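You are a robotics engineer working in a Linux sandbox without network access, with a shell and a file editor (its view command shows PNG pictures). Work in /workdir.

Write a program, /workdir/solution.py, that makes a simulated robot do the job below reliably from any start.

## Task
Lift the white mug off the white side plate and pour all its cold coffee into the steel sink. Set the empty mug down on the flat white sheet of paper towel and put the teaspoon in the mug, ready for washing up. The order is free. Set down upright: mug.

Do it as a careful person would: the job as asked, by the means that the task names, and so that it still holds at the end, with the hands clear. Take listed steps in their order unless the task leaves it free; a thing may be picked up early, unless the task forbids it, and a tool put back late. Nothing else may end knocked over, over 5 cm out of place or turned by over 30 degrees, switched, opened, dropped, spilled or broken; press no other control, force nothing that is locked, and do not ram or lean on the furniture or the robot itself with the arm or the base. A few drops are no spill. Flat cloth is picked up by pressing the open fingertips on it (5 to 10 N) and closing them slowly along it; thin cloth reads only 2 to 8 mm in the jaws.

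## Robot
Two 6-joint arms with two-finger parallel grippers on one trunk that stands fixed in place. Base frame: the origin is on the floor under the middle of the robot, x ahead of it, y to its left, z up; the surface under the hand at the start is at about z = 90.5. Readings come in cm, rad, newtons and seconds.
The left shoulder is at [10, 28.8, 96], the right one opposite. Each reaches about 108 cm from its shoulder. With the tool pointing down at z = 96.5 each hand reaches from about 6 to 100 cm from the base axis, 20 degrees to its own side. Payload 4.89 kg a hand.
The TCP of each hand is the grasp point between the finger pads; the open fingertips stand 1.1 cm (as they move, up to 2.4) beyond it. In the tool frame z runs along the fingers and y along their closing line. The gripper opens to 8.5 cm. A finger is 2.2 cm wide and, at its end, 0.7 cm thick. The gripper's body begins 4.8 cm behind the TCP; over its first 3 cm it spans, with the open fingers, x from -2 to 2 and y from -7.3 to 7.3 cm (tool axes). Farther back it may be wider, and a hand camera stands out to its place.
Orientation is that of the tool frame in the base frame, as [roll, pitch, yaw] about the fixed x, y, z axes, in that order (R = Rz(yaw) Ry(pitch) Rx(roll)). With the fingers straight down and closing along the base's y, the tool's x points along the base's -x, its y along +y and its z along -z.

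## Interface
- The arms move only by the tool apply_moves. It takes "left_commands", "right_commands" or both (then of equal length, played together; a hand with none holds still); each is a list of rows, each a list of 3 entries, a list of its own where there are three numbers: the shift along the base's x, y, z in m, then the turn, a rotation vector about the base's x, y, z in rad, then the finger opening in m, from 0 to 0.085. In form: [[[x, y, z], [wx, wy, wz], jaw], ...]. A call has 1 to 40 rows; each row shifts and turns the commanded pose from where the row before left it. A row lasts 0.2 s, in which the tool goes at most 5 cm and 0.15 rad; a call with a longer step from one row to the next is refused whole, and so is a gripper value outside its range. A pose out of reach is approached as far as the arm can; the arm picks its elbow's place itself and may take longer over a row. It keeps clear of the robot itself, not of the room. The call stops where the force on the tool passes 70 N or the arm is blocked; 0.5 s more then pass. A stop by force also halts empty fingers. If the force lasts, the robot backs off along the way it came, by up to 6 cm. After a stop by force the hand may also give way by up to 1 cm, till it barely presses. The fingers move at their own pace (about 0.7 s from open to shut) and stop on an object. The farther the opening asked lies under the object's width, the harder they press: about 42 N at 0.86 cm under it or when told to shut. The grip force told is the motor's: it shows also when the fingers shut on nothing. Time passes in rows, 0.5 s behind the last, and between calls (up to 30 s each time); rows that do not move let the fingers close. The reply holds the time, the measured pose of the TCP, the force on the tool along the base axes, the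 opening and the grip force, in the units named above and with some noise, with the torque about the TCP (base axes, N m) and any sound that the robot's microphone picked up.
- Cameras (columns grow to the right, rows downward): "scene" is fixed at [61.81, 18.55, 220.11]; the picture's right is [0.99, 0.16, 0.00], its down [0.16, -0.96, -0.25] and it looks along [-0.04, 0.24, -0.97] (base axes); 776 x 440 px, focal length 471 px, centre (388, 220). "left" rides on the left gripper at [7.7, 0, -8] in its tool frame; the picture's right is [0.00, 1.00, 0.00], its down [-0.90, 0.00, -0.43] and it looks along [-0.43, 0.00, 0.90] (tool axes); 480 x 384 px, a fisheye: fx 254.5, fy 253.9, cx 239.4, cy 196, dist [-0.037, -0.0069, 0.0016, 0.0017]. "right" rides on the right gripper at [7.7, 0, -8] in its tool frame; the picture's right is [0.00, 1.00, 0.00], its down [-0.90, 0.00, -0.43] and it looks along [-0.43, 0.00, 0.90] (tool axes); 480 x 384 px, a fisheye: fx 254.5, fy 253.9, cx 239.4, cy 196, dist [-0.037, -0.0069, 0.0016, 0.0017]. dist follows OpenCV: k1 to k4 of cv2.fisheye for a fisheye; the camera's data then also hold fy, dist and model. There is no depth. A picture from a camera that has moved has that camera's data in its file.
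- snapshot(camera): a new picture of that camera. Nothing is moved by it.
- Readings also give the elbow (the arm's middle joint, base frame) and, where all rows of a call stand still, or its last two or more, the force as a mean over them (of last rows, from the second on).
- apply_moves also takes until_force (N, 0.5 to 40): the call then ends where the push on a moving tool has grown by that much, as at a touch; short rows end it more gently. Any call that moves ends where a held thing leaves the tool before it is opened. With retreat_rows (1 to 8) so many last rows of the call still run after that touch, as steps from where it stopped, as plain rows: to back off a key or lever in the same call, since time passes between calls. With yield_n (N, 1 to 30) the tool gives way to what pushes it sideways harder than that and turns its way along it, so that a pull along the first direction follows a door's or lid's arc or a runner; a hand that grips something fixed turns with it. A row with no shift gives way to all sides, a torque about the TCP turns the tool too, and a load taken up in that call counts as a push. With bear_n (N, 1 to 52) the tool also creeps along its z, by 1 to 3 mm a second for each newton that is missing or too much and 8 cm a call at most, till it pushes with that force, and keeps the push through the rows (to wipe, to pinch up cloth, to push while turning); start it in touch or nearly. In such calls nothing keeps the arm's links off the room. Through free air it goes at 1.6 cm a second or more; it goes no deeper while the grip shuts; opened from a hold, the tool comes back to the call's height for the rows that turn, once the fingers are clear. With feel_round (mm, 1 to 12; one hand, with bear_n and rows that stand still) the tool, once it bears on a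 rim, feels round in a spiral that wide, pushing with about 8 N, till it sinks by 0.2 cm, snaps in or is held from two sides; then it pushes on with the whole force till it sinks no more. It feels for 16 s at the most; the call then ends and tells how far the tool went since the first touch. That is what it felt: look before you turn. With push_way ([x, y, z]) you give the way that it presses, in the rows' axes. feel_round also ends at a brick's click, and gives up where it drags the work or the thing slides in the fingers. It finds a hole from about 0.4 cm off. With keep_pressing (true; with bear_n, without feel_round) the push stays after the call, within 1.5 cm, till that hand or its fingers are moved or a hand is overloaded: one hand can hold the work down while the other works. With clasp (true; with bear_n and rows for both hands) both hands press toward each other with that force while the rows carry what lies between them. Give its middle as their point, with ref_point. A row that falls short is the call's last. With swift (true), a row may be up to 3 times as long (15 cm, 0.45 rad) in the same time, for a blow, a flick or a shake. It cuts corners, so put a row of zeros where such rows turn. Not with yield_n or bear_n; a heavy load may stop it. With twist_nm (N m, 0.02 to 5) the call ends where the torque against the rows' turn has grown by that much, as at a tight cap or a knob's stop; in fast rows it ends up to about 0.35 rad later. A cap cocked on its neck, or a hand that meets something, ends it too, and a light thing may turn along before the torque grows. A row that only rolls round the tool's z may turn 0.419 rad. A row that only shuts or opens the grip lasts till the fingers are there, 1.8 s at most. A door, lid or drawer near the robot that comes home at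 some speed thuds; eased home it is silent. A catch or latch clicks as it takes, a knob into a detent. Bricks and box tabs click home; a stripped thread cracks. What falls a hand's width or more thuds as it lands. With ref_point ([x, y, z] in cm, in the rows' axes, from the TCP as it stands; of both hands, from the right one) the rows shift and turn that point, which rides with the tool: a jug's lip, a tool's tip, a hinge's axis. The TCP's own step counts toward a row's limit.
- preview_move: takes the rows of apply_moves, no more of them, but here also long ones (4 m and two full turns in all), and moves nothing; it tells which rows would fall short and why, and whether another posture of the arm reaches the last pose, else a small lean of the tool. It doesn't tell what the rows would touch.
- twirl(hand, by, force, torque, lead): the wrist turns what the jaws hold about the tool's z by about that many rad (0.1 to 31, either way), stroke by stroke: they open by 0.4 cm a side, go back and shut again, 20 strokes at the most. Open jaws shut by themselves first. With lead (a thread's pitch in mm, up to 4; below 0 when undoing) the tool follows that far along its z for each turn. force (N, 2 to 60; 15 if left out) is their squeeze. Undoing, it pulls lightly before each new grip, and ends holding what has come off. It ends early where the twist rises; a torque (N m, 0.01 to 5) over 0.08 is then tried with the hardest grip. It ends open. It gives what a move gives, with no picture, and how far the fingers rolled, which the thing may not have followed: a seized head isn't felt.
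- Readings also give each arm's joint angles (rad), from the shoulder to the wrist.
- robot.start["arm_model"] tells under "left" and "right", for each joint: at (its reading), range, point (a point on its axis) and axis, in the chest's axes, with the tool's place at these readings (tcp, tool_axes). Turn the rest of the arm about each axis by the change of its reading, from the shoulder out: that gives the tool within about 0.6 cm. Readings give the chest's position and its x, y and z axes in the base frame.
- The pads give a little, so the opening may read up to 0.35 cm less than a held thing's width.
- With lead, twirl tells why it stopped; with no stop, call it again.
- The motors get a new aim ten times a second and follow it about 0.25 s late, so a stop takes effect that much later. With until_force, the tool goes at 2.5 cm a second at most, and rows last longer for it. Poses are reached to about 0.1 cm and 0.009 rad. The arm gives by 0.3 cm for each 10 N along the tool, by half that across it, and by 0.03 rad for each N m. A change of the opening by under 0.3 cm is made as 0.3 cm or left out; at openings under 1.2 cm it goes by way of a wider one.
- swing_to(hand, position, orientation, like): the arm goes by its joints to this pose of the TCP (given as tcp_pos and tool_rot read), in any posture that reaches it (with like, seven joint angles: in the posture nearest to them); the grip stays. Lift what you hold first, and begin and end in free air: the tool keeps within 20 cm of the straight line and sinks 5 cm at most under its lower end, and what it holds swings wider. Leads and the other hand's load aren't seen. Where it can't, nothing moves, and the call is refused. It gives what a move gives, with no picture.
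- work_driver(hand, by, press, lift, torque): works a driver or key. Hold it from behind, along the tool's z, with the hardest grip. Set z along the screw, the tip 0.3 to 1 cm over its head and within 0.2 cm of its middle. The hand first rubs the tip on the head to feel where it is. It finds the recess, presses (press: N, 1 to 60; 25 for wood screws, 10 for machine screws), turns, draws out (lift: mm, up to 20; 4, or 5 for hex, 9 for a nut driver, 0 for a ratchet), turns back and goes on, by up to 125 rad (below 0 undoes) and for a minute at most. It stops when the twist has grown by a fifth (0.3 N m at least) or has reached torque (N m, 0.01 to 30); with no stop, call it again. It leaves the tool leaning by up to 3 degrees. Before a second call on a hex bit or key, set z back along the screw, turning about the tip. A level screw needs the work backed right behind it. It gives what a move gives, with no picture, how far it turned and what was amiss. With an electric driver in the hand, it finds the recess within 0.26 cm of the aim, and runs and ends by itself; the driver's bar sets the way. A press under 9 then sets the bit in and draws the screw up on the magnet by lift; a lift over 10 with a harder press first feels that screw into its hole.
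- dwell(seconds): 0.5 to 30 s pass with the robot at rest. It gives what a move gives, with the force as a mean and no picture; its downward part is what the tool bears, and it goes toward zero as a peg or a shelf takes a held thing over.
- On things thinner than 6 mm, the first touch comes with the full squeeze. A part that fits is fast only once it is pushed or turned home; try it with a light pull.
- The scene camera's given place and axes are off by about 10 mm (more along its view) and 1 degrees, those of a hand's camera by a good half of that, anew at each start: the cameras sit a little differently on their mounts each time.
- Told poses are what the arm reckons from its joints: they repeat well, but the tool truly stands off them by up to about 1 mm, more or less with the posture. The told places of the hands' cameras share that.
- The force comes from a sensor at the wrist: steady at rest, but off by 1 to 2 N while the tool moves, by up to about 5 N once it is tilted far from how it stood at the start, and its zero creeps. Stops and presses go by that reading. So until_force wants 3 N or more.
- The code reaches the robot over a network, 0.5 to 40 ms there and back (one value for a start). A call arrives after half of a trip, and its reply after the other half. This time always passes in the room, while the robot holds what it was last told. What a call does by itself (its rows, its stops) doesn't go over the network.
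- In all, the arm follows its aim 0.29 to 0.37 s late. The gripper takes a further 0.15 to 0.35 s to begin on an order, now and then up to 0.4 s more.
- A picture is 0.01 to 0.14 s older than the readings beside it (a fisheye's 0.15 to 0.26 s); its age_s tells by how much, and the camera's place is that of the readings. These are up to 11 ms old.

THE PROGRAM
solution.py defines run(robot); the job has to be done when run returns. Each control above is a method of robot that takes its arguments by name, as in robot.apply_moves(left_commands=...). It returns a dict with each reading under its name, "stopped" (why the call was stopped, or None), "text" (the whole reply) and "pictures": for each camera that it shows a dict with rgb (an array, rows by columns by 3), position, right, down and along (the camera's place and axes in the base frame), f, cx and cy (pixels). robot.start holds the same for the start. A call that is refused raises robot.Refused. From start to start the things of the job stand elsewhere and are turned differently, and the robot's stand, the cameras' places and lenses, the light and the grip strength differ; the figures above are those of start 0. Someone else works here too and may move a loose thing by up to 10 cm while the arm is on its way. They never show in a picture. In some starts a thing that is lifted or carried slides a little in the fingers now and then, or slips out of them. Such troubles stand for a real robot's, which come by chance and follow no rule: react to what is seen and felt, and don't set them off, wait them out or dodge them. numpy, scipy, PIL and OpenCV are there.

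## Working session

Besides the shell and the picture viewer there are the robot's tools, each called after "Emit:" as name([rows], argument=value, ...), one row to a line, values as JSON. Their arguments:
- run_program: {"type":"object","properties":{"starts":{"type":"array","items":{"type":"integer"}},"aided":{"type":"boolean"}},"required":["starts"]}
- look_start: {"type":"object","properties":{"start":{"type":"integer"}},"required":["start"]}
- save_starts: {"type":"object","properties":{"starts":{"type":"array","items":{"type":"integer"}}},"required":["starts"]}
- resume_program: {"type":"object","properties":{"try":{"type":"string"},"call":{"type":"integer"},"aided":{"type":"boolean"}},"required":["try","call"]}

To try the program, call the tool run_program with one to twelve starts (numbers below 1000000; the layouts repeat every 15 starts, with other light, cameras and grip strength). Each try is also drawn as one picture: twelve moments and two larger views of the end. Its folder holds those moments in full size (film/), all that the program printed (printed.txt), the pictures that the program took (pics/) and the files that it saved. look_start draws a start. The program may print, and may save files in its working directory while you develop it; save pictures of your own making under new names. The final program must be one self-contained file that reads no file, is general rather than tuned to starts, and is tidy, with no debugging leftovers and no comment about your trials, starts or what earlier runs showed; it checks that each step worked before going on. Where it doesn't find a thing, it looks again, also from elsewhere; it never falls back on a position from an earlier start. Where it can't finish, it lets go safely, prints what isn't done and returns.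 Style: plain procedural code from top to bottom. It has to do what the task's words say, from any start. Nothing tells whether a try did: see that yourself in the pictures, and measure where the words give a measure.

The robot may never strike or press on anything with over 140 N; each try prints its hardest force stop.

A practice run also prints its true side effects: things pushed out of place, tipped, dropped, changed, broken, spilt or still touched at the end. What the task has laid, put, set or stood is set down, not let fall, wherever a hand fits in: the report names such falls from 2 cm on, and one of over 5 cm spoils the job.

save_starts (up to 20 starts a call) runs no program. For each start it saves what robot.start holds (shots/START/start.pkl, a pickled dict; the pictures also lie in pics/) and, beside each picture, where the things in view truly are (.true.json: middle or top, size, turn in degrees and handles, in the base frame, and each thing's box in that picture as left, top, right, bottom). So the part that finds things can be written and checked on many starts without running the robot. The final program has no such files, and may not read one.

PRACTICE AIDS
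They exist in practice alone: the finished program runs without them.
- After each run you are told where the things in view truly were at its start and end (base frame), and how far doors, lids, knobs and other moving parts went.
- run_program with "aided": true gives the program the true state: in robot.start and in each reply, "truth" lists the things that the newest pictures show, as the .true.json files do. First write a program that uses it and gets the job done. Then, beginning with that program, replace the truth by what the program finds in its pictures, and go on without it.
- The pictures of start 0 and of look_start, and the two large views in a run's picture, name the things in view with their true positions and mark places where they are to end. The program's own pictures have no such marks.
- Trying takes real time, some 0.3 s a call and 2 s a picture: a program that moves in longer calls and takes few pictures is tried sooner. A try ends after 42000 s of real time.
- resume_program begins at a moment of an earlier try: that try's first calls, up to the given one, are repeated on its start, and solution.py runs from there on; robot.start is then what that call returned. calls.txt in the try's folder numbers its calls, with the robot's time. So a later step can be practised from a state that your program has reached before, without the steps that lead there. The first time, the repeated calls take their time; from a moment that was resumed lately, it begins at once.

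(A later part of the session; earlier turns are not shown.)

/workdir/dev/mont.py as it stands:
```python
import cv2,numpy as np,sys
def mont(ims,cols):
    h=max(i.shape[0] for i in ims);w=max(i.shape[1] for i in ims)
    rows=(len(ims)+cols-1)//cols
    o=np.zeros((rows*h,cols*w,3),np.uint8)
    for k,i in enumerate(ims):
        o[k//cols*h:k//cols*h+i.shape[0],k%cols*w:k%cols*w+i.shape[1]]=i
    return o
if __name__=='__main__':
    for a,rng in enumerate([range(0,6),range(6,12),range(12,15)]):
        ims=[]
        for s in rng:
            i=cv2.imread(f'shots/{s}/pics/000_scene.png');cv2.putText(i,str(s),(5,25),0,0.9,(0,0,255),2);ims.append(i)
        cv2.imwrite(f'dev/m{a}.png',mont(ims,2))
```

```bash
cd /workdir; cat > dev/geo.py <<'E'
import pickle,json,numpy as np,cv2
U=np.array([1,-1,0])/2**.5;V=np.array([1,1,0])/2**.5
def load(s):
    d=pickle.load(open(f'/workdir/shots/{s}/start.pkl','rb'))
    th={}
    for c in ['left','right','scene']:
        for t in json.load(open(f'/workdir/shots/{s}/pics/000_{c}.true.json'))['things']: th[t['name']]=t
    return d,th
def ray(p,x,y):
    r=p['right']*(x-p['cx'])/p['f']+p['down']*(y-p['cy'])/p['f']+p['along'];return r/np.linalg.norm(r)
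def uv(P): return np.array([P@U,P@V,P[2]])
def shift(th): return np.array(th['kitchen sink']['centre'])-np.array([45.3,82.1,70.8])
def tri(obs):
    A=np.zeros((3,3));b=np.zeros(3)
    for s,x,y in obs:
        d,th=load(s);p=d['pictures']['scene'];r=ray(p,x,y);o=p['position']-shift(th)
        M=np.eye(3)-np.outer(r,r);A+=M;b+=M@o
    return uv(np.linalg.solve(A,b))
if __name__=='__main__':
    # cabinet bottom front edge
    rows=[];rhs=[]
    for s,x,y in [(0,480,165),(0,600,310),(3,574,200),(4,545,200),(5,500,200),(8,286,200),(9,200,140),(10,400,135),(14,275,200),(2,600,152),(13,265,150),(12,600,320),(6,150,65)]:
        d,th=load(s);p=d['pictures']['scene'];r=uv(ray(p,x,y));o=uv(p['position']-shift(th))
        rows.append([r[2],-r[1]]);rhs.append(r[2]*o[1]-r[1]*o[2])
    sol=np.linalg.lstsq(np.array(rows),np.array(rhs),rcond=None)[0];print('cab v,z',sol,np.array(rows)@sol-rhs)
    print('drain',tri([(0,357,149),(1,579,193),(2,295,151),(3,473,159),(4,479,183),(5,431,143),(7,483,175),(8,343,314),(9,262,282),(10,266,236),(12,549,229),(13,359,360),(14,333,313)]))
    print('spout',tri([(0,343,62),(1,648,113),(2,245,62),(3,518,80),(6,133,192),(9,167,272),(10,176,205),(12,622,174),(14,305,378),(8,314,382)]))
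    print('blackmug top',tri([(0,536,277),(1,623,404),(2,536,193),(3,527,348),(6,472,38),(9,448,78),(10,486,147),(11,554,408),(12,518,413)]))
    print('pink top',tri([(0,474,180),(1,651,289),(2,435,126),(6,343,72),(9,338,126),(10,373,147)]))
    d,th=load(0);p=d['pictures']['scene']
    def on(x,y,z=90.5):
        r=ray(p,x,y);return uv(p['position']+r*(z-p['position'][2])/r[2]).round(1)
    for n,xy in dict(front1=(300,240),front2=(425,430),sinkFL=(236,93),sinkFR=(346,252),sinkBR=(478,160),roll=(508,215),plate=(479,353),plateedge=(479,314),box=(566,327)).items(): print(n,on(*xy))
    for n in ['mug','kitchen sink','paper towel']: print(n,uv(np.array(th[n]['centre'])))
    for s in range(15):
        d,th=load(s);t=th['teaspoon'];print(s,(uv(np.array(t['centre']))-uv(np.array(th['paper towel']['centre']))).round(1),t['yaw']+45,shift(th)@U, d['left_tool_rot'])
    print('base',uv(np.array([6,42,96])))
E
python3 dev/geo.py
python3 - <<'E'
import cv2,sys
sys.path.insert(0,'/workdir/dev')
from mont import mont
cv2.imwrite('/workdir/dev/m0.png',mont([cv2.imread(f'/workdir/shots/{s}/pics/000_left.png') for s in [0,2,3,6,8,9,10,12,14]],3))
E
```

```text
cab v,z [ 84.465259   154.03703327] [-1.63107799 -1.42934747 -0.08604063  0.66983195 -0.58120076  2.29239473
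 -0.20500043 -0.08757597 -0.04631677 -1.44329606  0.71020182 -0.70684034
  2.65049579]
drain [-26.4610761   86.62051801  72.56226339]
spout [-34.93872722  90.27693304 110.12694741]
blackmug top [ 39.83776487  98.53451959 100.06672028]
pink top [ 10.79038513 100.77966318 103.31114748]
front1 [-5.8 52.6 90.5]
front2 [54.2 51.5 90.5]
sinkFL [-55.6  61.7  90.5]
sinkFR [ 4.5 61.1 90.5]
sinkBR [  4.5 108.1  90.5]
roll [ 22.6 104.6  90.5]
plate [47.4 74.4 90.5]
plateedge [39.5 80.7 90.5]
box [55.8 97.5 90.5]
mug [47.02260095 74.17550135 96.4       ]
kitchen sink [-26.02152955  90.08540392  70.8       ]
paper towel [22.48599564 77.49890322 90.5       ]
0 [-15.3 -12.8   0.7] 56.0 0.0 [3.141, -0.002, -3.14]
1 [  2.6 -12.9   0.7] 11.0 0.0 [3.136, 0.002, 3.142]
2 [-10.7 -10.4   0.7] 66.0 -4.949747468305832 [3.141, 0.0, -3.138]
3 [-12.8  -7.4   0.7] 200.0 0.0 [3.141, 0.0, -3.142]
4 [-14.2 -18.9   0.7] 197.0 5.020458146424488 [-3.141, 0.0, -3.142]
5 [ -9.4 -11.1   0.7] 107.0 -4.949747468305832 [-3.14, 0.002, 3.14]
6 [-16.3 -13.3   0.7] 181.0 0.0 [3.142, 0.0, -3.142]
7 [ 12.4 -17.4   0.7] 198.0 0.0 [-3.142, 0.0, -3.141]
8 [-13.5  -8.1   0.7] -10.0 0.0 [-3.142, 0.0, 3.141]
9 [  2.3 -15.1   0.7] 15.0 5.020458146424488 [3.141, 0.002, -3.14]
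10 [  6.6 -11.2   0.7] -33.0 0.0 [3.141, 0.0, -3.14]
11 [ -3.2 -18.3   0.7] 212.0 0.0 [-3.141, 0.0, -3.142]
12 [-10.5 -10.5   0.7] 85.0 0.0 [-3.141, 0.0, -3.142]
13 [-11.6 -17.3   0.7] 7.0 0.0 [3.141, 0.0, 3.142]
14 [ -1.9 -15.8   0.7] 39.0 5.020458146424488 [3.141, 0.0, 3.142]
base [-25.45584412  33.9411255   96.        ]
```

View /workdir/dev/m0.png

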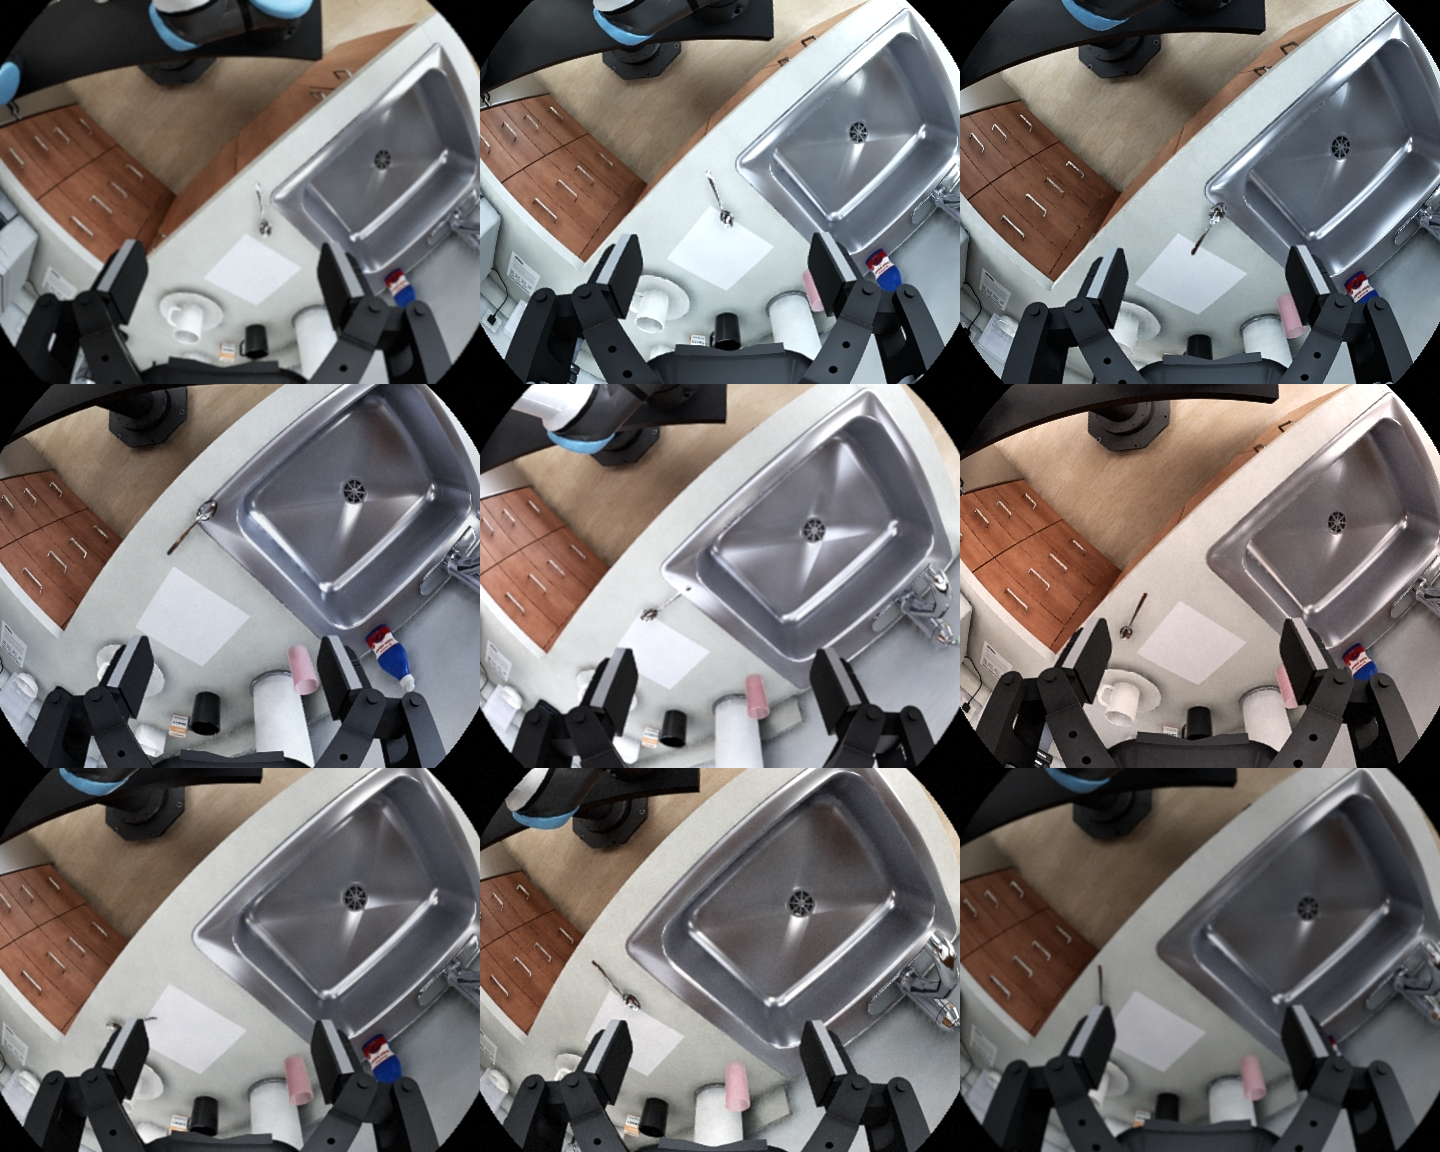

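```bash
cd /workdir
cat > dev/kin.py <<'E'
import numpy as np,pickle
from scipy.spatial.transform import Rotation as Rot
from geo import *
d0,_=load(0);M=d0['arm_model']['left']
AT=np.array(M['at']);PT=np.array(M['point'])+[0,0,96];AX=np.array(M['axis']);RG=np.array(M['range'])
TCP=np.array(M['tcp'])+[0,0,96];TR=np.array(M['tool_axes']).T
def fk(q):
    R=np.eye(3);t=np.zeros(3);pts=[];axs=[]
    for i in range(7):
        p=R@PT[i]+t;a=R@AX[i];pts.append(p);axs.append(a)
        Q=Rot.from_rotvec(a*(q[i]-AT[i])).as_matrix();R=Q@R;t=Q@(t-p)+p
    return R@TCP+t,R@TR,np.array(pts),np.array(axs)
def ik(p,R,q,n=30):
    q=q.copy()
    for _ in range(n):
        P,Q,pts,axs=fk(q)
        e=np.r_[p-P,30*Rot.from_matrix(R@Q.T).as_rotvec()]
        if np.linalg.norm(e)<.01:break
        J=np.vstack([np.cross(axs,P-pts).T,30*axs.T])
        dq=J.T@np.linalg.solve(J@J.T+.5*np.eye(6),e);q+=dq/max(1,abs(dq).max()/.3)
    return q,np.linalg.norm(e)
def tool(head,pitch):
    "fingers point along heading, pitched down, camera on top"
    h,p=np.radians([head,pitch]);f=np.array([np.cos(h),np.sin(h),0]);up=np.array([0,0,1.])
    z=f*np.cos(p)-up*np.sin(p);x=f*np.sin(p)+up*np.cos(p);return np.c_[x,np.cross(z,x),z]
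def path(q,p,R,n=25):
    P,Q,_,_=fk(q);w=Rot.from_matrix(R@Q.T).as_rotvec();out=[]
    for s in np.linspace(0,1,n)[1:]:
        q,e=ik(P+(p-P)*s,Rot.from_rotvec(w*s).as_matrix()@Q,q);out.append((q,e))
    return q,max(o[1] for o in out)
def show(n,q,e):
    P,Q,pts,_=fk(q);print(n,'err %.2f'%e,np.degrees(q[[0,1,3,4,5,6]]).round(),'LIM' if ((q<RG[:,0]-1e-6)|(q>RG[:,1]+1e-6)).any() else '','w1',uv(pts[4]).round(),'w2',uv(pts[5]).round(),'fl',uv(pts[6]).round(),'cam',uv(P+Q@[7.7,0,-8]).round())
def xy(u,v,z): return U*u+V*v+[0,0,z]
if __name__=='__main__':
    q=AT.copy()
    q,e=path(q,np.array([55,30,118.]),tool(110,90));show('a',q,e)
    q,e=path(q,np.array([80,14,112.]),tool(45,65));show('look',q,e)
    for sh in (-5,0,5):
      for h in (0,20,45,70,100):
        qq,e=path(q,np.array([87,20.5,99.6])+U*sh,tool(h,45));show(f'grasp {sh} {h}',qq,e)
    q,e=path(q,np.array([87,20.5,106]),tool(45,45))
    for h in (135,155,175):
        qq,e=path(q,xy(-14,80,108),tool(h,45));show(f'sink {h}',qq,e)
        for t in (30,60,90,105,120):
            qq,e=path(qq,xy(-14,80,100),tool(h,45+t));show(f'   tilt {t}',qq,e)
E
cd dev; python3 kin.py
```

```text
a err 0.00 [ -2.  -1.  85.  85.  90. -72.]  w1 [  2.  62. 142.] w2 [ 11.  53. 142.] fl [ 18.  60. 132.] cam [ 11.  63. 126.]
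look err 0.00 [  18.   37.   51.  100.  112. -120.]  w1 [ 32.  63. 132.] w2 [ 38.  52. 132.] fl [ 47.  60. 125.] cam [ 47.  70. 123.]
grasp -5 0 err 0.00 [   4.   32.   93.  170.   93. -177.] LIM w1 [ 16.  69. 110.] w2 [ 25.  59. 110.] fl [ 35.  69. 110.] cam [ 42.  76. 111.]
grasp -5 20 err 0.00 [   9.   34.   88.  163.  110. -158.]  w1 [ 21.  66. 110.] w2 [ 29.  56. 110.] fl [ 38.  67. 110.] cam [ 42.  76. 111.]
grasp -5 45 err 0.00 [  14.   39.   77.  143.  127. -130.]  w1 [ 28.  65. 112.] w2 [ 34.  54. 112.] fl [ 42.  66. 110.] cam [ 42.  76. 111.]
grasp -5 70 err 0.01 [ 16.  45.  59. 109. 135. -96.]  w1 [ 34.  67. 116.] w2 [ 41.  56. 116.] fl [ 46.  67. 110.] cam [ 42.  76. 111.]
grasp -5 100 err 0.01 [ 15.  66.  13.  56. 130. -57.]  w1 [ 42.  72. 121.] w2 [ 48.  62. 121.] fl [ 50.  70. 110.] cam [ 42.  76. 111.]
grasp 0 0 err 0.00 [   7.   37.   84.  166.   95. -175.]  w1 [ 22.  70. 110.] w2 [ 29.  60. 110.] fl [ 40.  69. 110.] cam [ 47.  76. 111.]
grasp 0 20 err 0.00 [  12.   39.   79.  159.  112. -156.]  w1 [ 26.  67. 110.] w2 [ 33.  56. 110.] fl [ 43.  67. 110.] cam [ 47.  76. 111.]
grasp 0 45 err 0.01 [  16.   45.   66.  137.  128. -128.]  w1 [ 33.  66. 112.] w2 [ 39.  55. 112.] fl [ 47.  66. 110.] cam [ 47.  76. 111.]
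grasp 0 70 err 0.01 [ 17.  53.  44. 100. 135. -94.]  w1 [ 40.  67. 116.] w2 [ 45.  56. 116.] fl [ 51.  67. 110.] cam [ 47.  76. 111.]
grasp 0 100 err 4.04 [ 16.  74.  -1.  51. 130. -56.] LIM w1 [ 43.  71. 120.] w2 [ 50.  60. 120.] fl [ 52.  69. 109.] cam [ 44.  74. 110.]
grasp 5 0 err 0.00 [  10.   42.   75.  162.   97. -173.]  w1 [ 27.  70. 110.] w2 [ 34.  60. 110.] fl [ 45.  69. 110.] cam [ 52.  76. 111.]
grasp 5 20 err 0.00 [  14.   45.   68.  153.  113. -154.]  w1 [ 32.  67. 110.] w2 [ 38.  57. 110.] fl [ 48.  67. 110.] cam [ 52.  76. 111.]
grasp 5 45 err 0.01 [  18.   52.   53.  129.  129. -126.]  w1 [ 38.  66. 113.] w2 [ 44.  55. 113.] fl [ 52.  66. 110.] cam [ 52.  76. 111.]
grasp 5 70 err 0.01 [ 19.  66.  20.  87. 135. -92.]  w1 [ 45.  68. 117.] w2 [ 50.  56. 117.] fl [ 56.  67. 110.] cam [ 52.  76. 111.]
grasp 5 100 err 8.54 [ 18.  78.  -8.  47. 129. -54.] LIM w1 [ 44.  69. 119.] w2 [ 50.  58. 119.] fl [ 53.  66. 107.] cam [ 45.  72. 108.]
sink 135 err 0.00 [-28.   7.  98.  88. 132. -66.]  w1 [-12.  75. 128.] w2 [  0.  71. 128.] fl [ -4.  80. 118.] cam [-14.  80. 119.]
   tilt 30 err 0.00 [-40.   2. 111. 111. 105. -85.]  w1 [-21.  71. 124.] w2 [ -9.  70. 124.] fl [-10.  80. 114.] cam [-19.  80. 110.]
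   tilt 60 err 0.01 [ -55.   -3.  115.  109.   75. -101.]  w1 [-31.  68. 124.] w2 [-18.  70. 124.] fl [-18.  80. 114.] cam [-24.  80. 106.]
   tilt 90 err 0.00 [ -69.    0.  117.   95.   50. -122.]  w1 [-39.  66. 121.] w2 [-27.  72. 121.] fl [-24.  80. 110.] cam [-25.  80. 100.]
   tilt 105 err 0.00 [ -73.    5.  116.   81.   40. -137.]  w1 [-42.  67. 118.] w2 [-31.  73. 118.] fl [-26.  80. 107.] cam [-25.  80.  97.]
   tilt 120 err 0.00 [ -76.   12.  113.   62.   34. -157.]  w1 [-46.  70. 115.] w2 [-35.  76. 115.] fl [-28.  80. 104.] cam [-24.  80.  95.]
sink 155 err 0.00 [-30.  14.  87.  71. 126. -46.]  w1 [-12.  81. 130.] w2 [ -0.  77. 130.] fl [ -5.  83. 118.] cam [-14.  80. 119.]
   tilt 30 err 0.01 [-40.   4. 107. 104. 104. -65.]  w1 [-22.  73. 124.] w2 [ -9.  72. 124.] fl [-11.  81. 114.] cam [-19.  78. 110.]
   tilt 60 err 0.01 [-55.  -5. 118. 116.  75. -80.]  w1 [-31.  66. 123.] w2 [-18.  68. 123.] fl [-17.  79. 114.] cam [-23.  77. 106.]
   tilt 90 err 0.01 [-71.  -7. 128. 115.  45. -98.]  w1 [-37.  60. 118.] w2 [-26.  65. 118.] fl [-23.  77. 110.] cam [-24.  76. 100.]
   tilt 105 err 0.00 [ -77.   -5.  131.  107.   32. -112.]  w1 [-40.  58. 115.] w2 [-29.  65. 115.] fl [-26.  76. 107.] cam [-24.  76.  97.]
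   tilt 120 err 0.01 [ -80.    0.  130.   86.   21. -136.]  w1 [-42.  59. 113.] w2 [-32.  66. 113.] fl [-27.  75. 104.] cam [-23.  77.  95.]
sink 175 err 0.00 [-34.  19.  78.  59. 117. -30.]  w1 [-15.  86. 131.] w2 [ -2.  83. 131.] fl [ -6.  86. 118.] cam [-14.  80. 119.]
   tilt 30 err 0.01 [-42.   6. 104.  99. 101. -46.]  w1 [-22.  75. 125.] w2 [-10.  74. 125.] fl [-11.  82. 114.] cam [-18.  77. 110.]
   tilt 60 err 0.01 [-54.  -7. 121. 122.  77. -58.]  w1 [-30.  64. 122.] w2 [-17.  66. 122.] fl [-17.  78. 114.] cam [-21.  74. 106.]
   tilt 90 err 0.01 [-70. -12. 138. 140.  47. -69.]  w1 [-34.  55. 115.] w2 [-23.  60. 115.] fl [-22.  74. 110.] cam [-23.  73. 100.]
   tilt 105 err 0.00 [-77.  -9. 145. 149.  31. -74.]  w1 [-36.  52. 110.] w2 [-25.  58. 110.] fl [-23.  72. 107.] cam [-22.  73.  97.]
   tilt 120 err 0.00 [-82.  -0. 151. 163.  15. -78.]  w1 [-36.  50. 104.] w2 [-26.  57. 104.] fl [-25.  71. 104.] cam [-21.  74.  95.]
```

```bash
cd /workdir; cat > dev/explore_lib.py <<'E'
import numpy as np, cv2
from scipy.spatial.transform import Rotation as Rot
UP=np.array([0,0,1.])
U=np.array([1,-1,0])/2**.5;V=np.array([1,1,0])/2**.5
S={}
def tool(head,pitch):
    h,p=np.radians([head,pitch]);f=np.array([np.cos(h),np.sin(h),0])
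    z=f*np.cos(p)-UP*np.sin(p);x=f*np.sin(p)+UP*np.cos(p);return np.c_[x,np.cross(z,x),z]
def pose():
    r=S['r'];return np.array(r['left_tcp_pos'],float),Rot.from_euler('xyz',r['left_tool_rot']).as_matrix()
def note(r,tag=''):
    S['r']=r
    for t in r.get('truth',[]) or []: S['truth'][t['name']]=t
    print(tag,r['time_s'],r['left_tcp_pos'],'F',r['left_contact_force'],'T',r['left_torque'],'w',r['left_gripper_width'],r['left_grasp_force'],np.degrees(r['left_joint angles']).round().tolist(),r['stopped'],list(r['pictures']), [l for l in r['text'].split('\n') if not l.startswith(('left_','right_','time_s','chest'))])
    return r
def follow(robot,poses,jaw,tag='',**kw):
    p,R=pose();rows=[]
    for P,Q in poses:
        rows.append([((P-p)/100).tolist(),Rot.from_matrix(Q@R.T).as_rotvec().tolist(),jaw/100]);p,R=P,Q
    for i in range(0,len(rows),40):
        r=note(robot.apply_moves(left_commands=rows[i:i+40],**kw),tag)
        if r['stopped']: break
    return r
def move(robot,P,Q=None,jaw=None,v=15,w=.45,tag='',**kw):
    p,R=pose();Q=R if Q is None else Q
    if jaw is not None: S['jaw']=jaw
    rv=Rot.from_matrix(Q@R.T).as_rotvec();P=np.array(P,float)
    n=max(2,int(np.ceil(1.5*max(np.linalg.norm(P-p)/v,np.linalg.norm(rv)/w)/.2)))
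    s=np.arange(1,n+1)/n;s=s*s*(3-2*s)
    return follow(robot,[(p+(P-p)*k,Rot.from_rotvec(rv*k).as_matrix()@R) for k in s],S['jaw'],tag,**kw)
def grip(robot,jaw,tag='grip'):
    S['jaw']=jaw
    return note(robot.apply_moves(left_commands=[[[0,0,0],[0,0,0],jaw/100]]*3),tag)
def snap(robot,c='left'):
    r=robot.snapshot(camera=c)
    for t in r.get('truth',[]) or []: S['truth'][t['name']]=t
    return r
def begin(robot):
    S['truth']={};S['jaw']=8.5;note(robot.start,'start')
E
cat dev/explore_lib.py > solution.py; cat >> solution.py <<'E'
def run(robot):
    begin(robot);T=S['truth']
    tw=np.array(T['paper towel']['centre'])
    move(robot,[50,35,122],tool(110,85),tag='a')
    move(robot,tw-V*12-U*20+UP*32,tool(70,65),tag='b');r=snap(robot);print(r.keys(), r['text'])
    move(robot,tw-V*12+UP*30,tool(45,65),tag='c');snap(robot)
    m=T['mug'];y=np.radians(m['yaw']);mug=np.array(m['centre'])-1.95*np.array([np.cos(y),np.sin(y),0]);mug[2]=101.6
    move(robot,mug-V*4+UP*18,tool(45,65),tag='d');snap(robot)
    move(robot,mug-V*4+UP*8,tool(45,65),tag='d');snap(robot)
    m=T['mug'];y=np.radians(m['yaw']);mug=np.array(m['centre'])-1.95*np.array([np.cos(y),np.sin(y),0]);mug[2]=101.6
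    G=tool(45,45);g=mug-UP*1.9
    move(robot,g-V*8+UP*6,G,tag='e');snap(robot)
    move(robot,g-V*6,G,tag='e');snap(robot)
    move(robot,g,G,v=4,tag='f',until_force=8);snap(robot)
    note(robot.dwell(seconds=1),'dw')
    grip(robot,0);snap(robot)
    move(robot,g+UP*5,v=5,tag='lift');note(robot.dwell(seconds=1),'dw');snap(robot)
    sk=np.array(T['kitchen sink']['centre']);sk[2]=90.5
    lip=sk+U*8-V*8+UP*8
    def at(h,t,L):
        R=tool(h,45+t);loc=G.T@(mug+V*3.9-g);return L-R@loc,R
    move(robot,g+UP*9,v=8)
    move(robot,*at(140,0,lip+UP*12),v=12,w=.35,tag='sink');snap(robot)
    prev=0
    for t in (20,40,60,80,100,115):
        follow(robot,[at(140,k,lip+UP*12*(1-min(1,k/60))) for k in np.linspace(prev,t,11)[1:]],0,tag=f'tilt{t}');prev=t
        snap(robot);note(robot.dwell(seconds=1),'dw')
    snap(robot,'scene')
    note(robot.dwell(seconds=3),'dw')
    follow(robot,[at(140,k,lip+UP*12*(1-min(1,k/60))) for k in np.linspace(prev,0,31)[1:]],0,tag='back');snap(robot)
    note(robot.dwell(seconds=1),'dw')
    tw=np.array(T['paper towel']['centre'])
    move(robot,tw+UP*14,G,tag='towel');snap(robot);note(robot.dwell(seconds=1),'dw')
    move(robot,tw+UP*10,G,tag='towel')
    move(robot,tw+UP*7.5,G,v=1.5,tag='down',until_force=4);note(robot.dwell(seconds=1),'dw');snap(robot)
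    grip(robot,8.5);p,_=pose()
    move(robot,p-V*7+UP*3,v=5);snap(robot)
    move(robot,p-V*4+UP*12,tool(45,65));snap(robot)
    sp=np.array(T['teaspoon']['centre'])
    move(robot,sp-V*4+UP*20,tool(45,65));snap(robot)
    move(robot,sp-V*3+UP*10,tool(45,65));snap(robot)
    move(robot,sp-V*3+UP*4,tool(45,65));snap(robot)
E
```

```text
(no output)
```

Emit:
run_program(starts=[0], aided=true)

```text
start 0: the program ran to its end; ended at 103 s after 65 calls; force stops 0; side effects: mug was pushed out of place; picture: runs/002_start0/film.png
truly, at the start (base frame, cm): mug middle [85.7, 19.2, 96.4], turned -135.0 degrees; kitchen sink middle [45.3, 82.1, 70.8], turned -45.0 degrees; paper towel middle [70.7, 38.9, 90.5], its own corners [[68.8, 52.2, 90.5], [57.4, 37.0, 90.5], [72.6, 25.6, 90.5], [84.0, 40.8, 90.5]], 100% lying open; teaspoon middle [50.8, 40.7, 91.2], turned 11.0 degrees; copier copy key middle [41.0, -48.1, 110.2], slid to -0.0 (shut 0.0, open 0.2); copier scan key middle [37.9, -51.3, 110.2], slid to -0.0 (shut 0.0, open 0.2); copier clean key middle [40.2, -47.3, 107.0], slid to -0.0 (shut 0.0, open 0.2); copier stop key middle [37.0, -50.5, 107.0], slid to -0.0 (shut 0.0, open 0.2); copier lid middle [61.5, -56.4, 116.4], turned to -0.0 degrees (shut 0.0, open 43.0); copier ink door middle [30.9, -57.6, 100.9], turned to 0.0 degrees (shut 0.0, open 105.0); copier middle [57.2, -58.6, 101.9], turned -135.0 degrees; ink cartridge middle [35.7, -62.6, 100.3], turned -135.0 degrees; copier paper drawer middle [53.5, -54.9, 93.3], slid to 0.0 (shut 0.0, open 28.0); paper stack middle [56.6, -58.0, 92.9], turned -135.0 degrees
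truly, at the end (base frame, cm): mug middle [85.7, 19.2, 96.4], turned -135.0 degrees; kitchen sink middle [45.3, 82.1, 70.8], turned -45.0 degrees; paper towel middle [70.6, 39.0, 90.5], its own corners [[68.9, 52.3, 90.5], [57.3, 37.3, 90.5], [72.4, 25.7, 90.5], [84.0, 40.7, 90.5]], 100% lying open; teaspoon middle [50.8, 40.7, 91.2], turned 11.0 degrees; copier copy key middle [41.0, -48.1, 110.2], slid to -0.0 (shut 0.0, open 0.2); copier scan key middle [37.9, -51.3, 110.2], slid to -0.0 (shut 0.0, open 0.2); copier clean key middle [40.2, -47.3, 107.0], slid to -0.0 (shut 0.0, open 0.2); copier stop key middle [37.0, -50.5, 107.0], slid to -0.0 (shut 0.0, open 0.2); mug middle [73.9, 39.5, 95.8], turned -29.0 degrees; copier lid middle [61.5, -56.4, 116.4], turned to -0.0 degrees (shut 0.0, open 43.0); copier ink door middle [30.9, -57.6, 100.9], turned to 0.0 degrees (shut 0.0, open 105.0); copier middle [57.2, -58.6, 101.9], turned -135.0 degrees; ink cartridge middle [35.7, -62.6, 100.3], turned -135.0 degrees; copier paper drawer middle [53.5, -54.9, 93.3], slid to 0.0 (shut 0.0, open 28.0); tumbler middle [79.2, 63.7, 96.3], turned -135.0 degrees; side plate middle [87.0, 20.5, 91.5], turned -135.0 degrees
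truly, parts that move: copier copy key slides from 0 (shut) to 2 (open) mm: -0 at the start, -0 to -0 on the way, -0 at the end; copier scan key slides from 0 (shut) to 2 (open) mm: -0 at the start, -0 to -0 on the way, -0 at the end; copier clean key slides from 0 (shut) to 2 (open) mm: -0 at the start, -0 to -0 on the way, -0 at the end; copier stop key slides from 0 (shut) to 2 (open) mm: -0 at the start, -0 to -0 on the way, -0 at the end; copier lid turns from 0 (shut) to 43 (open) degrees: -0 at the start, -0 to -0 on the way, -0 at the end; copier ink door turns from 0 (shut) to 105 (open) degrees: 0 at the start, 0 to 0 on the way, 0 at the end; copier paper drawer slides from 0 (shut) to 280 (open) mm: 0 at the start, 0 to 0 on the way, 0 at the end; kitchen sink faucet lever turns from 0 (shut) to 28 (open) degrees: -0 at the start, -0 to -0 on the way, -0 at the end
6 39.2 [-29.0, 11.0, 0.0, 91.0, 83.0, 131.0, -62.0] None [] []
towel 84.4 [70.67, 38.84, 104.49] F [1.2, 1.4, -4.4] T [0.03, 0.08, 0.0] w 7.76 38.9 [2.0, 16.0, 0.0, 106.0, 157.0, 122.0, -142.0] None [] ["left joints allow a turn about the tool's z of: [0.524, -5.411]"]
dw 85.9 [70.67, 38.85, 104.51] F [1.4, 1.7, -4.6] T [0.01, 0.08, 0.02] w 7.76 39.1 [2.0, 16.0, 0.0, 106.0, 157.0, 122.0, -142.0] None [] []
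towel 87.2 [70.65, 38.91, 100.87] F [2.1, 1.8, 3.5] T [0.11, 0.0, 0.01] w 7.76 39.1 [2.0, 19.0, 0.0, 109.0, 163.0, 121.0, -143.0] None [] ["left joints allow a turn about the tool's z of: [0.524, -5.411]"]
down 88.5 [70.69, 38.91, 100.87] F [1.7, 1.2, -2.2] T [0.05, 0.1, 0.06] w 7.76 39.3 [2.0, 19.0, 0.0, 109.0, 162.0, 121.0, -143.0] stopped in row 4 (left hand): the force on the tool changed by as much as was asked; the commanded pose now lies on the row's line, as far along as the tool got [] ["left joints allow a turn about the tool's z of: [0.524, -5.411]", "stopped in row 4 (left hand): the force on the tool changed by as much as was asked; the commanded pose now lies on the row's line, as far along as the tool got"]
dw 90.0 [70.69, 38.91, 100.88] F [1.6, 1.2, -2.4] T [0.04, 0.11, 0.06] w 7.76 39.4 [2.0, 19.0, 0.0, 109.0, 162.0, 121.0, -143.0] None [] []
grip 91.8 [70.69, 38.9, 100.88] F [1.6, 1.4, -1.6] T [0.07, 0.06, 0.07] w 8.52 0.0 [2.0, 19.0, 0.0, 109.0, 162.0, 121.0, -143.0] None [] ["left joints allow a turn about the tool's z of: [0.524, -5.411]"]
 94.8 [65.71, 33.96, 103.87] F [2.1, 1.0, -2.5] T [0.19, 0.05, 0.11] w 8.52 0.0 [8.0, 12.0, 0.0, 112.0, 155.0, 124.0, -137.0] None [] ["left joints allow a turn about the tool's z of: [0.524, -5.411]"]
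 96.7 [67.86, 36.09, 112.88] F [0.8, 0.1, -1.9] T [0.1, 0.01, 0.05] w 8.52 0.0 [-0.0, 9.0, 0.0, 91.0, 118.0, 107.0, -138.0] None [] ["left joints allow a turn about the tool's z of: [0.524, -5.411]"]
 99.7 [47.99, 37.82, 111.14] F [0.7, 0.5, -1.4] T [0.06, 0.02, 0.04] w 8.52 0.0 [-3.0, -19.0, 0.0, 119.0, 118.0, 106.0, -141.0] None [] ["left joints allow a turn about the tool's z of: [0.524, -5.411]"]
 101.4 [48.66, 38.62, 101.28] F [0.9, 0.5, -1.2] T [0.03, 0.06, 0.06] w 8.52 0.1 [-5.0, -14.0, 0.0, 130.0, 136.0, 106.0, -142.0] None [] ["left joints allow a turn about the tool's z of: [0.524, -5.411]"]
 102.9 [48.68, 38.6, 95.16] F [0.7, 0.7, -1.3] T [0.03, 0.03, 0.04] w 8.52 0.0 [-5.0, -8.0, 0.0, 136.0, 148.0, 106.0, -142.0] None [] ["left joints allow a turn about the tool's z of: [0.524, -5.411]"]
```

```bash
cd /workdir; ls runs/002_start0 runs/002_start0/pics | head -80; cut -c1-230 runs/002_start0/printed.txt | sed 's/"left joints allow.*//' 
```

```text
runs/002_start0:
calls.txt
film
film.png
pics
printed.txt
solution.py

runs/002_start0/pics:
000_left.json
000_left.png
000_right.json
000_right.png
000_scene.json
000_scene.png
004_left.json
004_left.png
006_left.json
006_left.png
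009_left.json
009_left.png
011_left.json
011_left.png
013_left.json
013_left.png
016_left.json
016_left.png
018_left.json
018_left.png
022_left.json
022_left.png
026_left.json
026_left.png
030_left.json
030_left.png
032_left.json
032_left.png
036_left.json
036_left.png
039_left.json
039_left.png
043_left.json
043_left.png
047_left.json
047_left.png
050_left.json
050_left.png
053_scene.json
053_scene.png
057_left.json
057_left.png
061_left.json
061_left.png
067_left.json
067_left.png
070_left.json
070_left.png
073_left.json
073_left.png
075_left.json
075_left.png
077_left.json
077_left.png
080_left.json
080_left.png
start 0.0 [31.23, 35.68, 132.43] F [0.0, 0.0, 0.0] T [0.0, 0.0, 0.0] w 8.52 0.0 [-17.0, -27.0, 0.0, 82.0, 54.0, 90.0, -17.0] None ['scene', 'right', 'left'] []
a 4.9 [50.02, 35.01, 121.97] F [0.0, -0.1, 0.0] T [0.01, -0.01, 0.03] w 8.52 0.1 [-6.0, -6.0, 0.0, 85.0, 77.0, 95.0, -76.0] None [] [
b 8.2 [48.05, 44.52, 122.53] F [0.7, 0.4, -0.9] T [0.1, 0.04, 0.05] w 8.52 0.1 [-10.0, -16.0, 0.0, 98.0, 95.0, 112.0, -122.0] None [] [
dict_keys(['stopped', 'text', 'taken', 'truth', 'pictures']) taken
c 11.1 [62.2, 30.42, 120.46] F [0.8, 0.6, -1.9] T [0.06, 0.02, 0.03] w 8.52 0.1 [6.0, 3.0, 0.0, 86.0, 105.0, 110.0, -131.0] None [] [
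d 14.4 [84.23, 17.76, 119.62] F [0.6, 0.3, -1.8] T [0.09, -0.02, 0.04] w 8.52 0.1 [14.0, 44.0, 0.0, 26.0, 84.0, 111.0, -124.0] None [] [
d 16.3 [84.26, 17.81, 109.65] F [0.7, 0.4, -1.1] T [0.07, 0.04, 0.04] w 8.52 0.0 [14.0, 40.0, 0.0, 48.0, 102.0, 111.0, -124.0] None [] [
e 19.0 [91.88, 35.4, 105.67] F [1.4, 1.3, -1.6] T [0.06, 0.03, 0.07] w 8.52 0.0 [4.0, 43.0, 0.0, 62.0, 138.0, 122.0, -141.0] None [] [
e 20.5 [93.21, 36.85, 99.69] F [1.2, 1.1, -1.8] T [0.13, -0.01, 0.06] w 8.52 0.0 [3.0, 47.0, 0.0, 64.0, 145.0, 122.0, -142.0] None [] [
f 24.1 [97.48, 41.03, 99.88] F [0.8, -0.1, 1.9] T [-0.02, -0.18, -0.08] w 8.52 0.1 [-0.0, 52.0, 0.0, 54.0, 142.0, 120.0, -145.0] None [] [
dw 25.6 [97.48, 41.04, 99.87] F [0.7, -0.2, 1.7] T [0.0, -0.21, -0.09] w 8.52 0.4 [-0.0, 52.0, 0.0, 54.0, 142.0, 120.0, -145.0] None [] []
grip 27.3 [97.49, 41.01, 99.98] F [1.4, 0.2, 3.5] T [-0.08, -0.23, 0.03] w 7.84 41.9 [-0.0, 52.0, 0.0, 54.0, 142.0, 120.0, -145.0] None [] [
lift 29.6 [97.59, 41.17, 104.41] F [1.2, 1.3, -5.3] T [0.11, 0.02, 0.01] w 7.84 41.2 [-0.0, 50.0, 0.0, 50.0, 136.0, 120.0, -145.0] None [] [
dw 31.1 [97.59, 41.17, 104.41] F [1.0, 1.0, -5.2] T [0.12, 0.0, 0.02] w 7.84 41.7 [-0.0, 50.0, 0.0, 50.0, 136.0, 120.0, -145.0] None [] []
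 32.9 [97.51, 41.05, 108.72] F [1.4, 1.4, -5.1] T [0.07, 0.04, 0.04] w 7.84 41.5 [-0.0, 49.0, 0.0, 46.0, 131.0, 120.0, -145.0] None [] [
sink 40.7 [48.23, 68.3, 108.71] F [0.5, 1.0, -0.7] T [-0.21, -0.18, 0.15] w 7.84 41.6 [-29.0, 11.0, 0.0, 92.0, 83.0, 131.0, -61.0] None [] [
tilt20 43.4 [48.65, 68.01, 106.08] F [-0.2, 0.6, -1.3] T [-0.12, -0.09, 0.05] w 7.76 38.5 [-35.0, 6.0, 0.0, 98.0, 97.0, 114.0, -74.0] None [] [
dw 45.0 [48.65, 68.0, 106.08] F [-0.2, 0.5, -1.8] T [-0.1, -0.08, 0.05] w 7.76 38.7 [-35.0, 6.0, 0.0, 98.0, 97.0, 115.0, -74.0] None [] []
tilt40 47.7 [48.53, 68.1, 103.52] F [-0.3, 0.2, -2.9] T [0.03, 0.01, 0.02] w 7.76 38.7 [-45.0, 1.0, 0.0, 105.0, 105.0, 95.0, -85.0] None [] [
dw 49.2 [48.52, 68.09, 103.51] F [0.0, 0.1, -2.8] T [0.03, 0.04, 0.02] w 7.76 39.0 [-45.0, 1.0, 0.0, 105.0, 105.0, 95.0, -85.0] None [] []
tilt60 52.1 [48.07, 68.43, 100.96] F [-0.2, 0.0, -3.0] T [0.06, 0.08, 0.04] w 7.76 38.7 [-56.0, -1.0, 0.0, 111.0, 109.0, 75.0, -96.0] None [] [
dw 53.6 [48.07, 68.44, 100.96] F [0.1, 0.7, -3.0] T [-0.01, 0.13, 0.01] w 7.76 38.6 [-56.0, -1.0, 0.0, 111.0, 109.0, 75.0, -96.0] None [] []
tilt80 56.3 [47.25, 69.16, 101.97] F [0.1, 0.8, -3.6] T [-0.04, 0.15, -0.08] w 7.76 39.1 [-66.0, -1.0, 0.0, 113.0, 101.0, 57.0, -109.0] None [] [
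dw 57.9 [47.25, 69.17, 101.96] F [0.3, 0.4, -3.5] T [0.0, 0.17, -0.06] w 7.76 38.3 [-66.0, -1.0, 0.0, 113.0, 101.0, 57.0, -109.0] None [] []
tilt100 60.5 [46.18, 70.02, 102.67] F [1.0, 1.3, -3.4] T [-0.03, 0.24, -0.2] w 7.76 39.1 [-75.0, 2.0, 0.0, 113.0, 85.0, 42.0, -129.0] None [] [
dw 62.1 [46.21, 70.03, 102.68] F [0.7, 1.3, -3.6] T [-0.02, 0.21, -0.18] w 7.76 38.4 [-75.0, 2.0, 0.0, 113.0, 85.0, 42.0, -129.0] None [] []
tilt115 64.8 [45.31, 70.7, 102.83] F [1.5, 1.6, -2.6] T [0.03, 0.31, -0.33] w 7.76 39.2 [-79.0, 9.0, 0.0, 110.0, 65.0, 35.0, -148.0] None [] [
dw 66.3 [45.32, 70.7, 102.82] F [1.7, 1.5, -2.6] T [0.05, 0.31, -0.32] w 7.76 39.0 [-79.0, 9.0, 0.0, 110.0, 65.0, 35.0, -148.0] None [] []
dw 69.9 [45.32, 70.7, 102.82] F [1.3, 1.5, -2.6] T [0.05, 0.31, -0.28] w 7.76 38.4 [-79.0, 9.0, 0.0, 110.0, 65.0, 35.0, -148.0] None [] []
back 76.5 [48.33, 68.26, 108.65] F [-0.6, 1.2, -0.8] T [-0.22, -0.28, 0.07] w 7.76 39.3 [-29.0, 11.0, 0.0, 91.0, 83.0, 131.0, -62.0] None [] [
dw 78.1 [48.32, 68.29, 108.6] F [-0.1, 1.0, -0.9] T [-0.2, -0.29, 0.08] w 7.76 39.2 [-29.0, 11.0, 0.0, 91.0, 83.0, 131.0, -62.0] None [] []
towel 84.4 [70.67, 38.84, 104.49] F [1.2, 1.4, -4.4] T [0.03, 0.08, 0.0] w 7.76 38.9 [2.0, 16.0, 0.0, 106.0, 157.0, 122.0, -142.0] None [] [
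dw 85.9 [70.67, 38.85, 104.51] F [1.4, 1.7, -4.6] T [0.01, 0.08, 0.02] w 7.76 39.1 [2.0, 16.0, 0.0, 106.0, 157.0, 122.0, -142.0] None [] []
towel 87.2 [70.65, 38.91, 100.87] F [2.1, 1.8, 3.5] T [0.11, 0.0, 0.01] w 7.76 39.1 [2.0, 19.0, 0.0, 109.0, 163.0, 121.0, -143.0] None [] [
down 88.5 [70.69, 38.91, 100.87] F [1.7, 1.2, -2.2] T [0.05, 0.1, 0.06] w 7.76 39.3 [2.0, 19.0, 0.0, 109.0, 162.0, 121.0, -143.0] stopped in row 4 (left hand): the force on the tool changed by as much as was asked; the commanded p
dw 90.0 [70.69, 38.91, 100.88] F [1.6, 1.2, -2.4] T [0.04, 0.11, 0.06] w 7.76 39.4 [2.0, 19.0, 0.0, 109.0, 162.0, 121.0, -143.0] None [] []
grip 91.8 [70.69, 38.9, 100.88] F [1.6, 1.4, -1.6] T [0.07, 0.06, 0.07] w 8.52 0.0 [2.0, 19.0, 0.0, 109.0, 162.0, 121.0, -143.0] None [] [
 94.8 [65.71, 33.96, 103.87] F [2.1, 1.0, -2.5] T [0.19, 0.05, 0.11] w 8.52 0.0 [8.0, 12.0, 0.0, 112.0, 155.0, 124.0, -137.0] None [] [
 96.7 [67.86, 36.09, 112.88] F [0.8, 0.1, -1.9] T [0.1, 0.01, 0.05] w 8.52 0.0 [-0.0, 9.0, 0.0, 91.0, 118.0, 107.0, -138.0] None [] [
 99.7 [47.99, 37.82, 111.14] F [0.7, 0.5, -1.4] T [0.06, 0.02, 0.04] w 8.52 0.0 [-3.0, -19.0, 0.0, 119.0, 118.0, 106.0, -141.0] None [] [
 101.4 [48.66, 38.62, 101.28] F [0.9, 0.5, -1.2] T [0.03, 0.06, 0.06] w 8.52 0.1 [-5.0, -14.0, 0.0, 130.0, 136.0, 106.0, -142.0] None [] [
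 102.9 [48.68, 38.6, 95.16] F [0.7, 0.7, -1.3] T [0.03, 0.03, 0.04] w 8.52 0.0 [-5.0, -8.0, 0.0, 136.0, 148.0, 106.0, -142.0] None [] [
```

View /workdir/runs/002_start0/film.png

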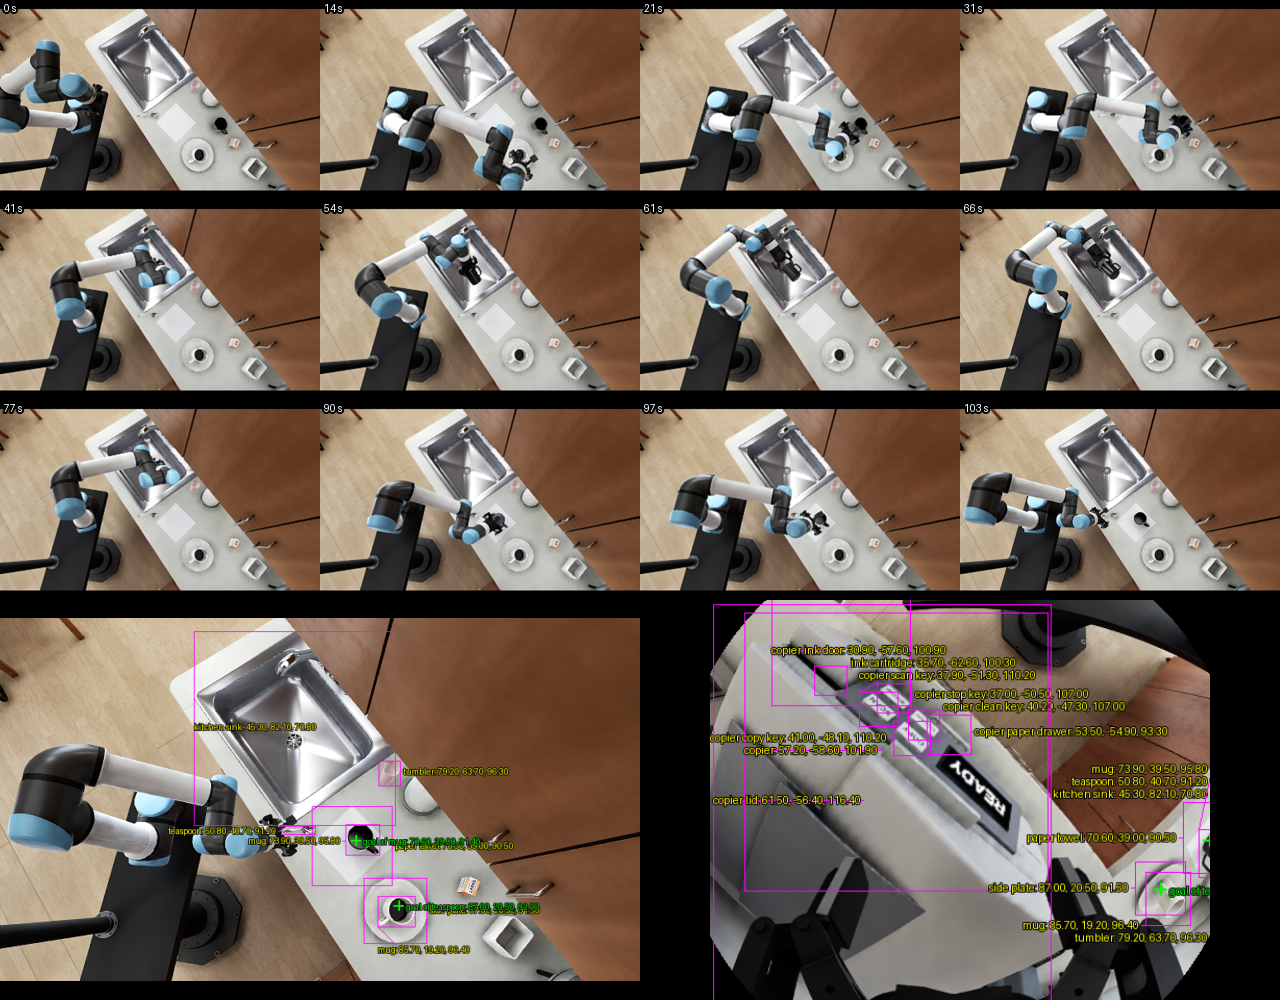

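```bash
cd /workdir; cat > dev/pm.py <<'E'
import sys,glob,cv2
from mont import mont
# usage: pm.py run cols scale [numbers]
run=glob.glob(f'/workdir/runs/{sys.argv[1]}*')[0];cols=int(sys.argv[2]);sc=float(sys.argv[3])
fs=sorted(glob.glob(run+'/pics/*_left.png'))
if len(sys.argv)>4:
    fs=[fs[int(a)] for a in sys.argv[4:]]
ims=[]
for f in fs:
    i=cv2.imread(f);i=cv2.resize(i,None,fx=sc,fy=sc,interpolation=cv2.INTER_AREA if sc<1 else cv2.INTER_CUBIC);cv2.putText(i,f.split('/')[-1][:3],(3,18),0,.6,(0,0,255),2);ims.append(i)
cv2.imwrite('/workdir/dev/m0.png',mont(ims,cols))
E
cd dev; python3 pm.py 002 3 1 1 2 3 4 -3 -2; cd ..
python3 - <<'E'
s=open('/workdir/dev/explore_lib.py').read()
s=s.replace("""    for t in r.get('truth',[]) or []: S['truth'][t['name']]=t
    print(tag,r['time_s'],r['left_tcp_pos'],'F',r['left_contact_force'],'T',r['left_torque'],'w',r['left_gripper_width'],r['left_grasp_force'],np.degrees(r['left_joint angles']).round().tolist(),r['stopped'],list(r['pictures']), [l for l in r['text'].split('\\n') if not l.startswith(('left_','right_','time_s','chest'))])""","""    learn(r)
    print(tag,r['time_s'],r['left_tcp_pos'],'F',r['left_contact_force'],'T',r['left_torque'],'w',r['left_gripper_width'],r['left_grasp_force'],(r['stopped'] or '')[:70],*[l[:100] for l in r['text'].split('\\n') if not l.startswith(('left','right','time_s','chest','stopped'))])""")
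s=s.replace("    for t in r.get('truth',[]) or []: S['truth'][t['name']]=t\n","    learn(r)\n")
s+='''def learn(r):
    for t in r.get('truth',[]) or []:
        if t['name']=='mug' and np.array(t['centre'])@V>93: continue
        S['truth'][t['name']]=t
'''
open('/workdir/dev/explore_lib.py','w').write(s)
o=open('/workdir/solution.py').read()
r=o[o.index('def run('):]
r=r.replace("""    move(robot,tw+UP*10,G,tag='towel')
""","""    move(robot,tw+UP*12,G,tag='towel')
""")
open('/workdir/solution.py','w').write(s+r)
E
```

```text
(no output)
```

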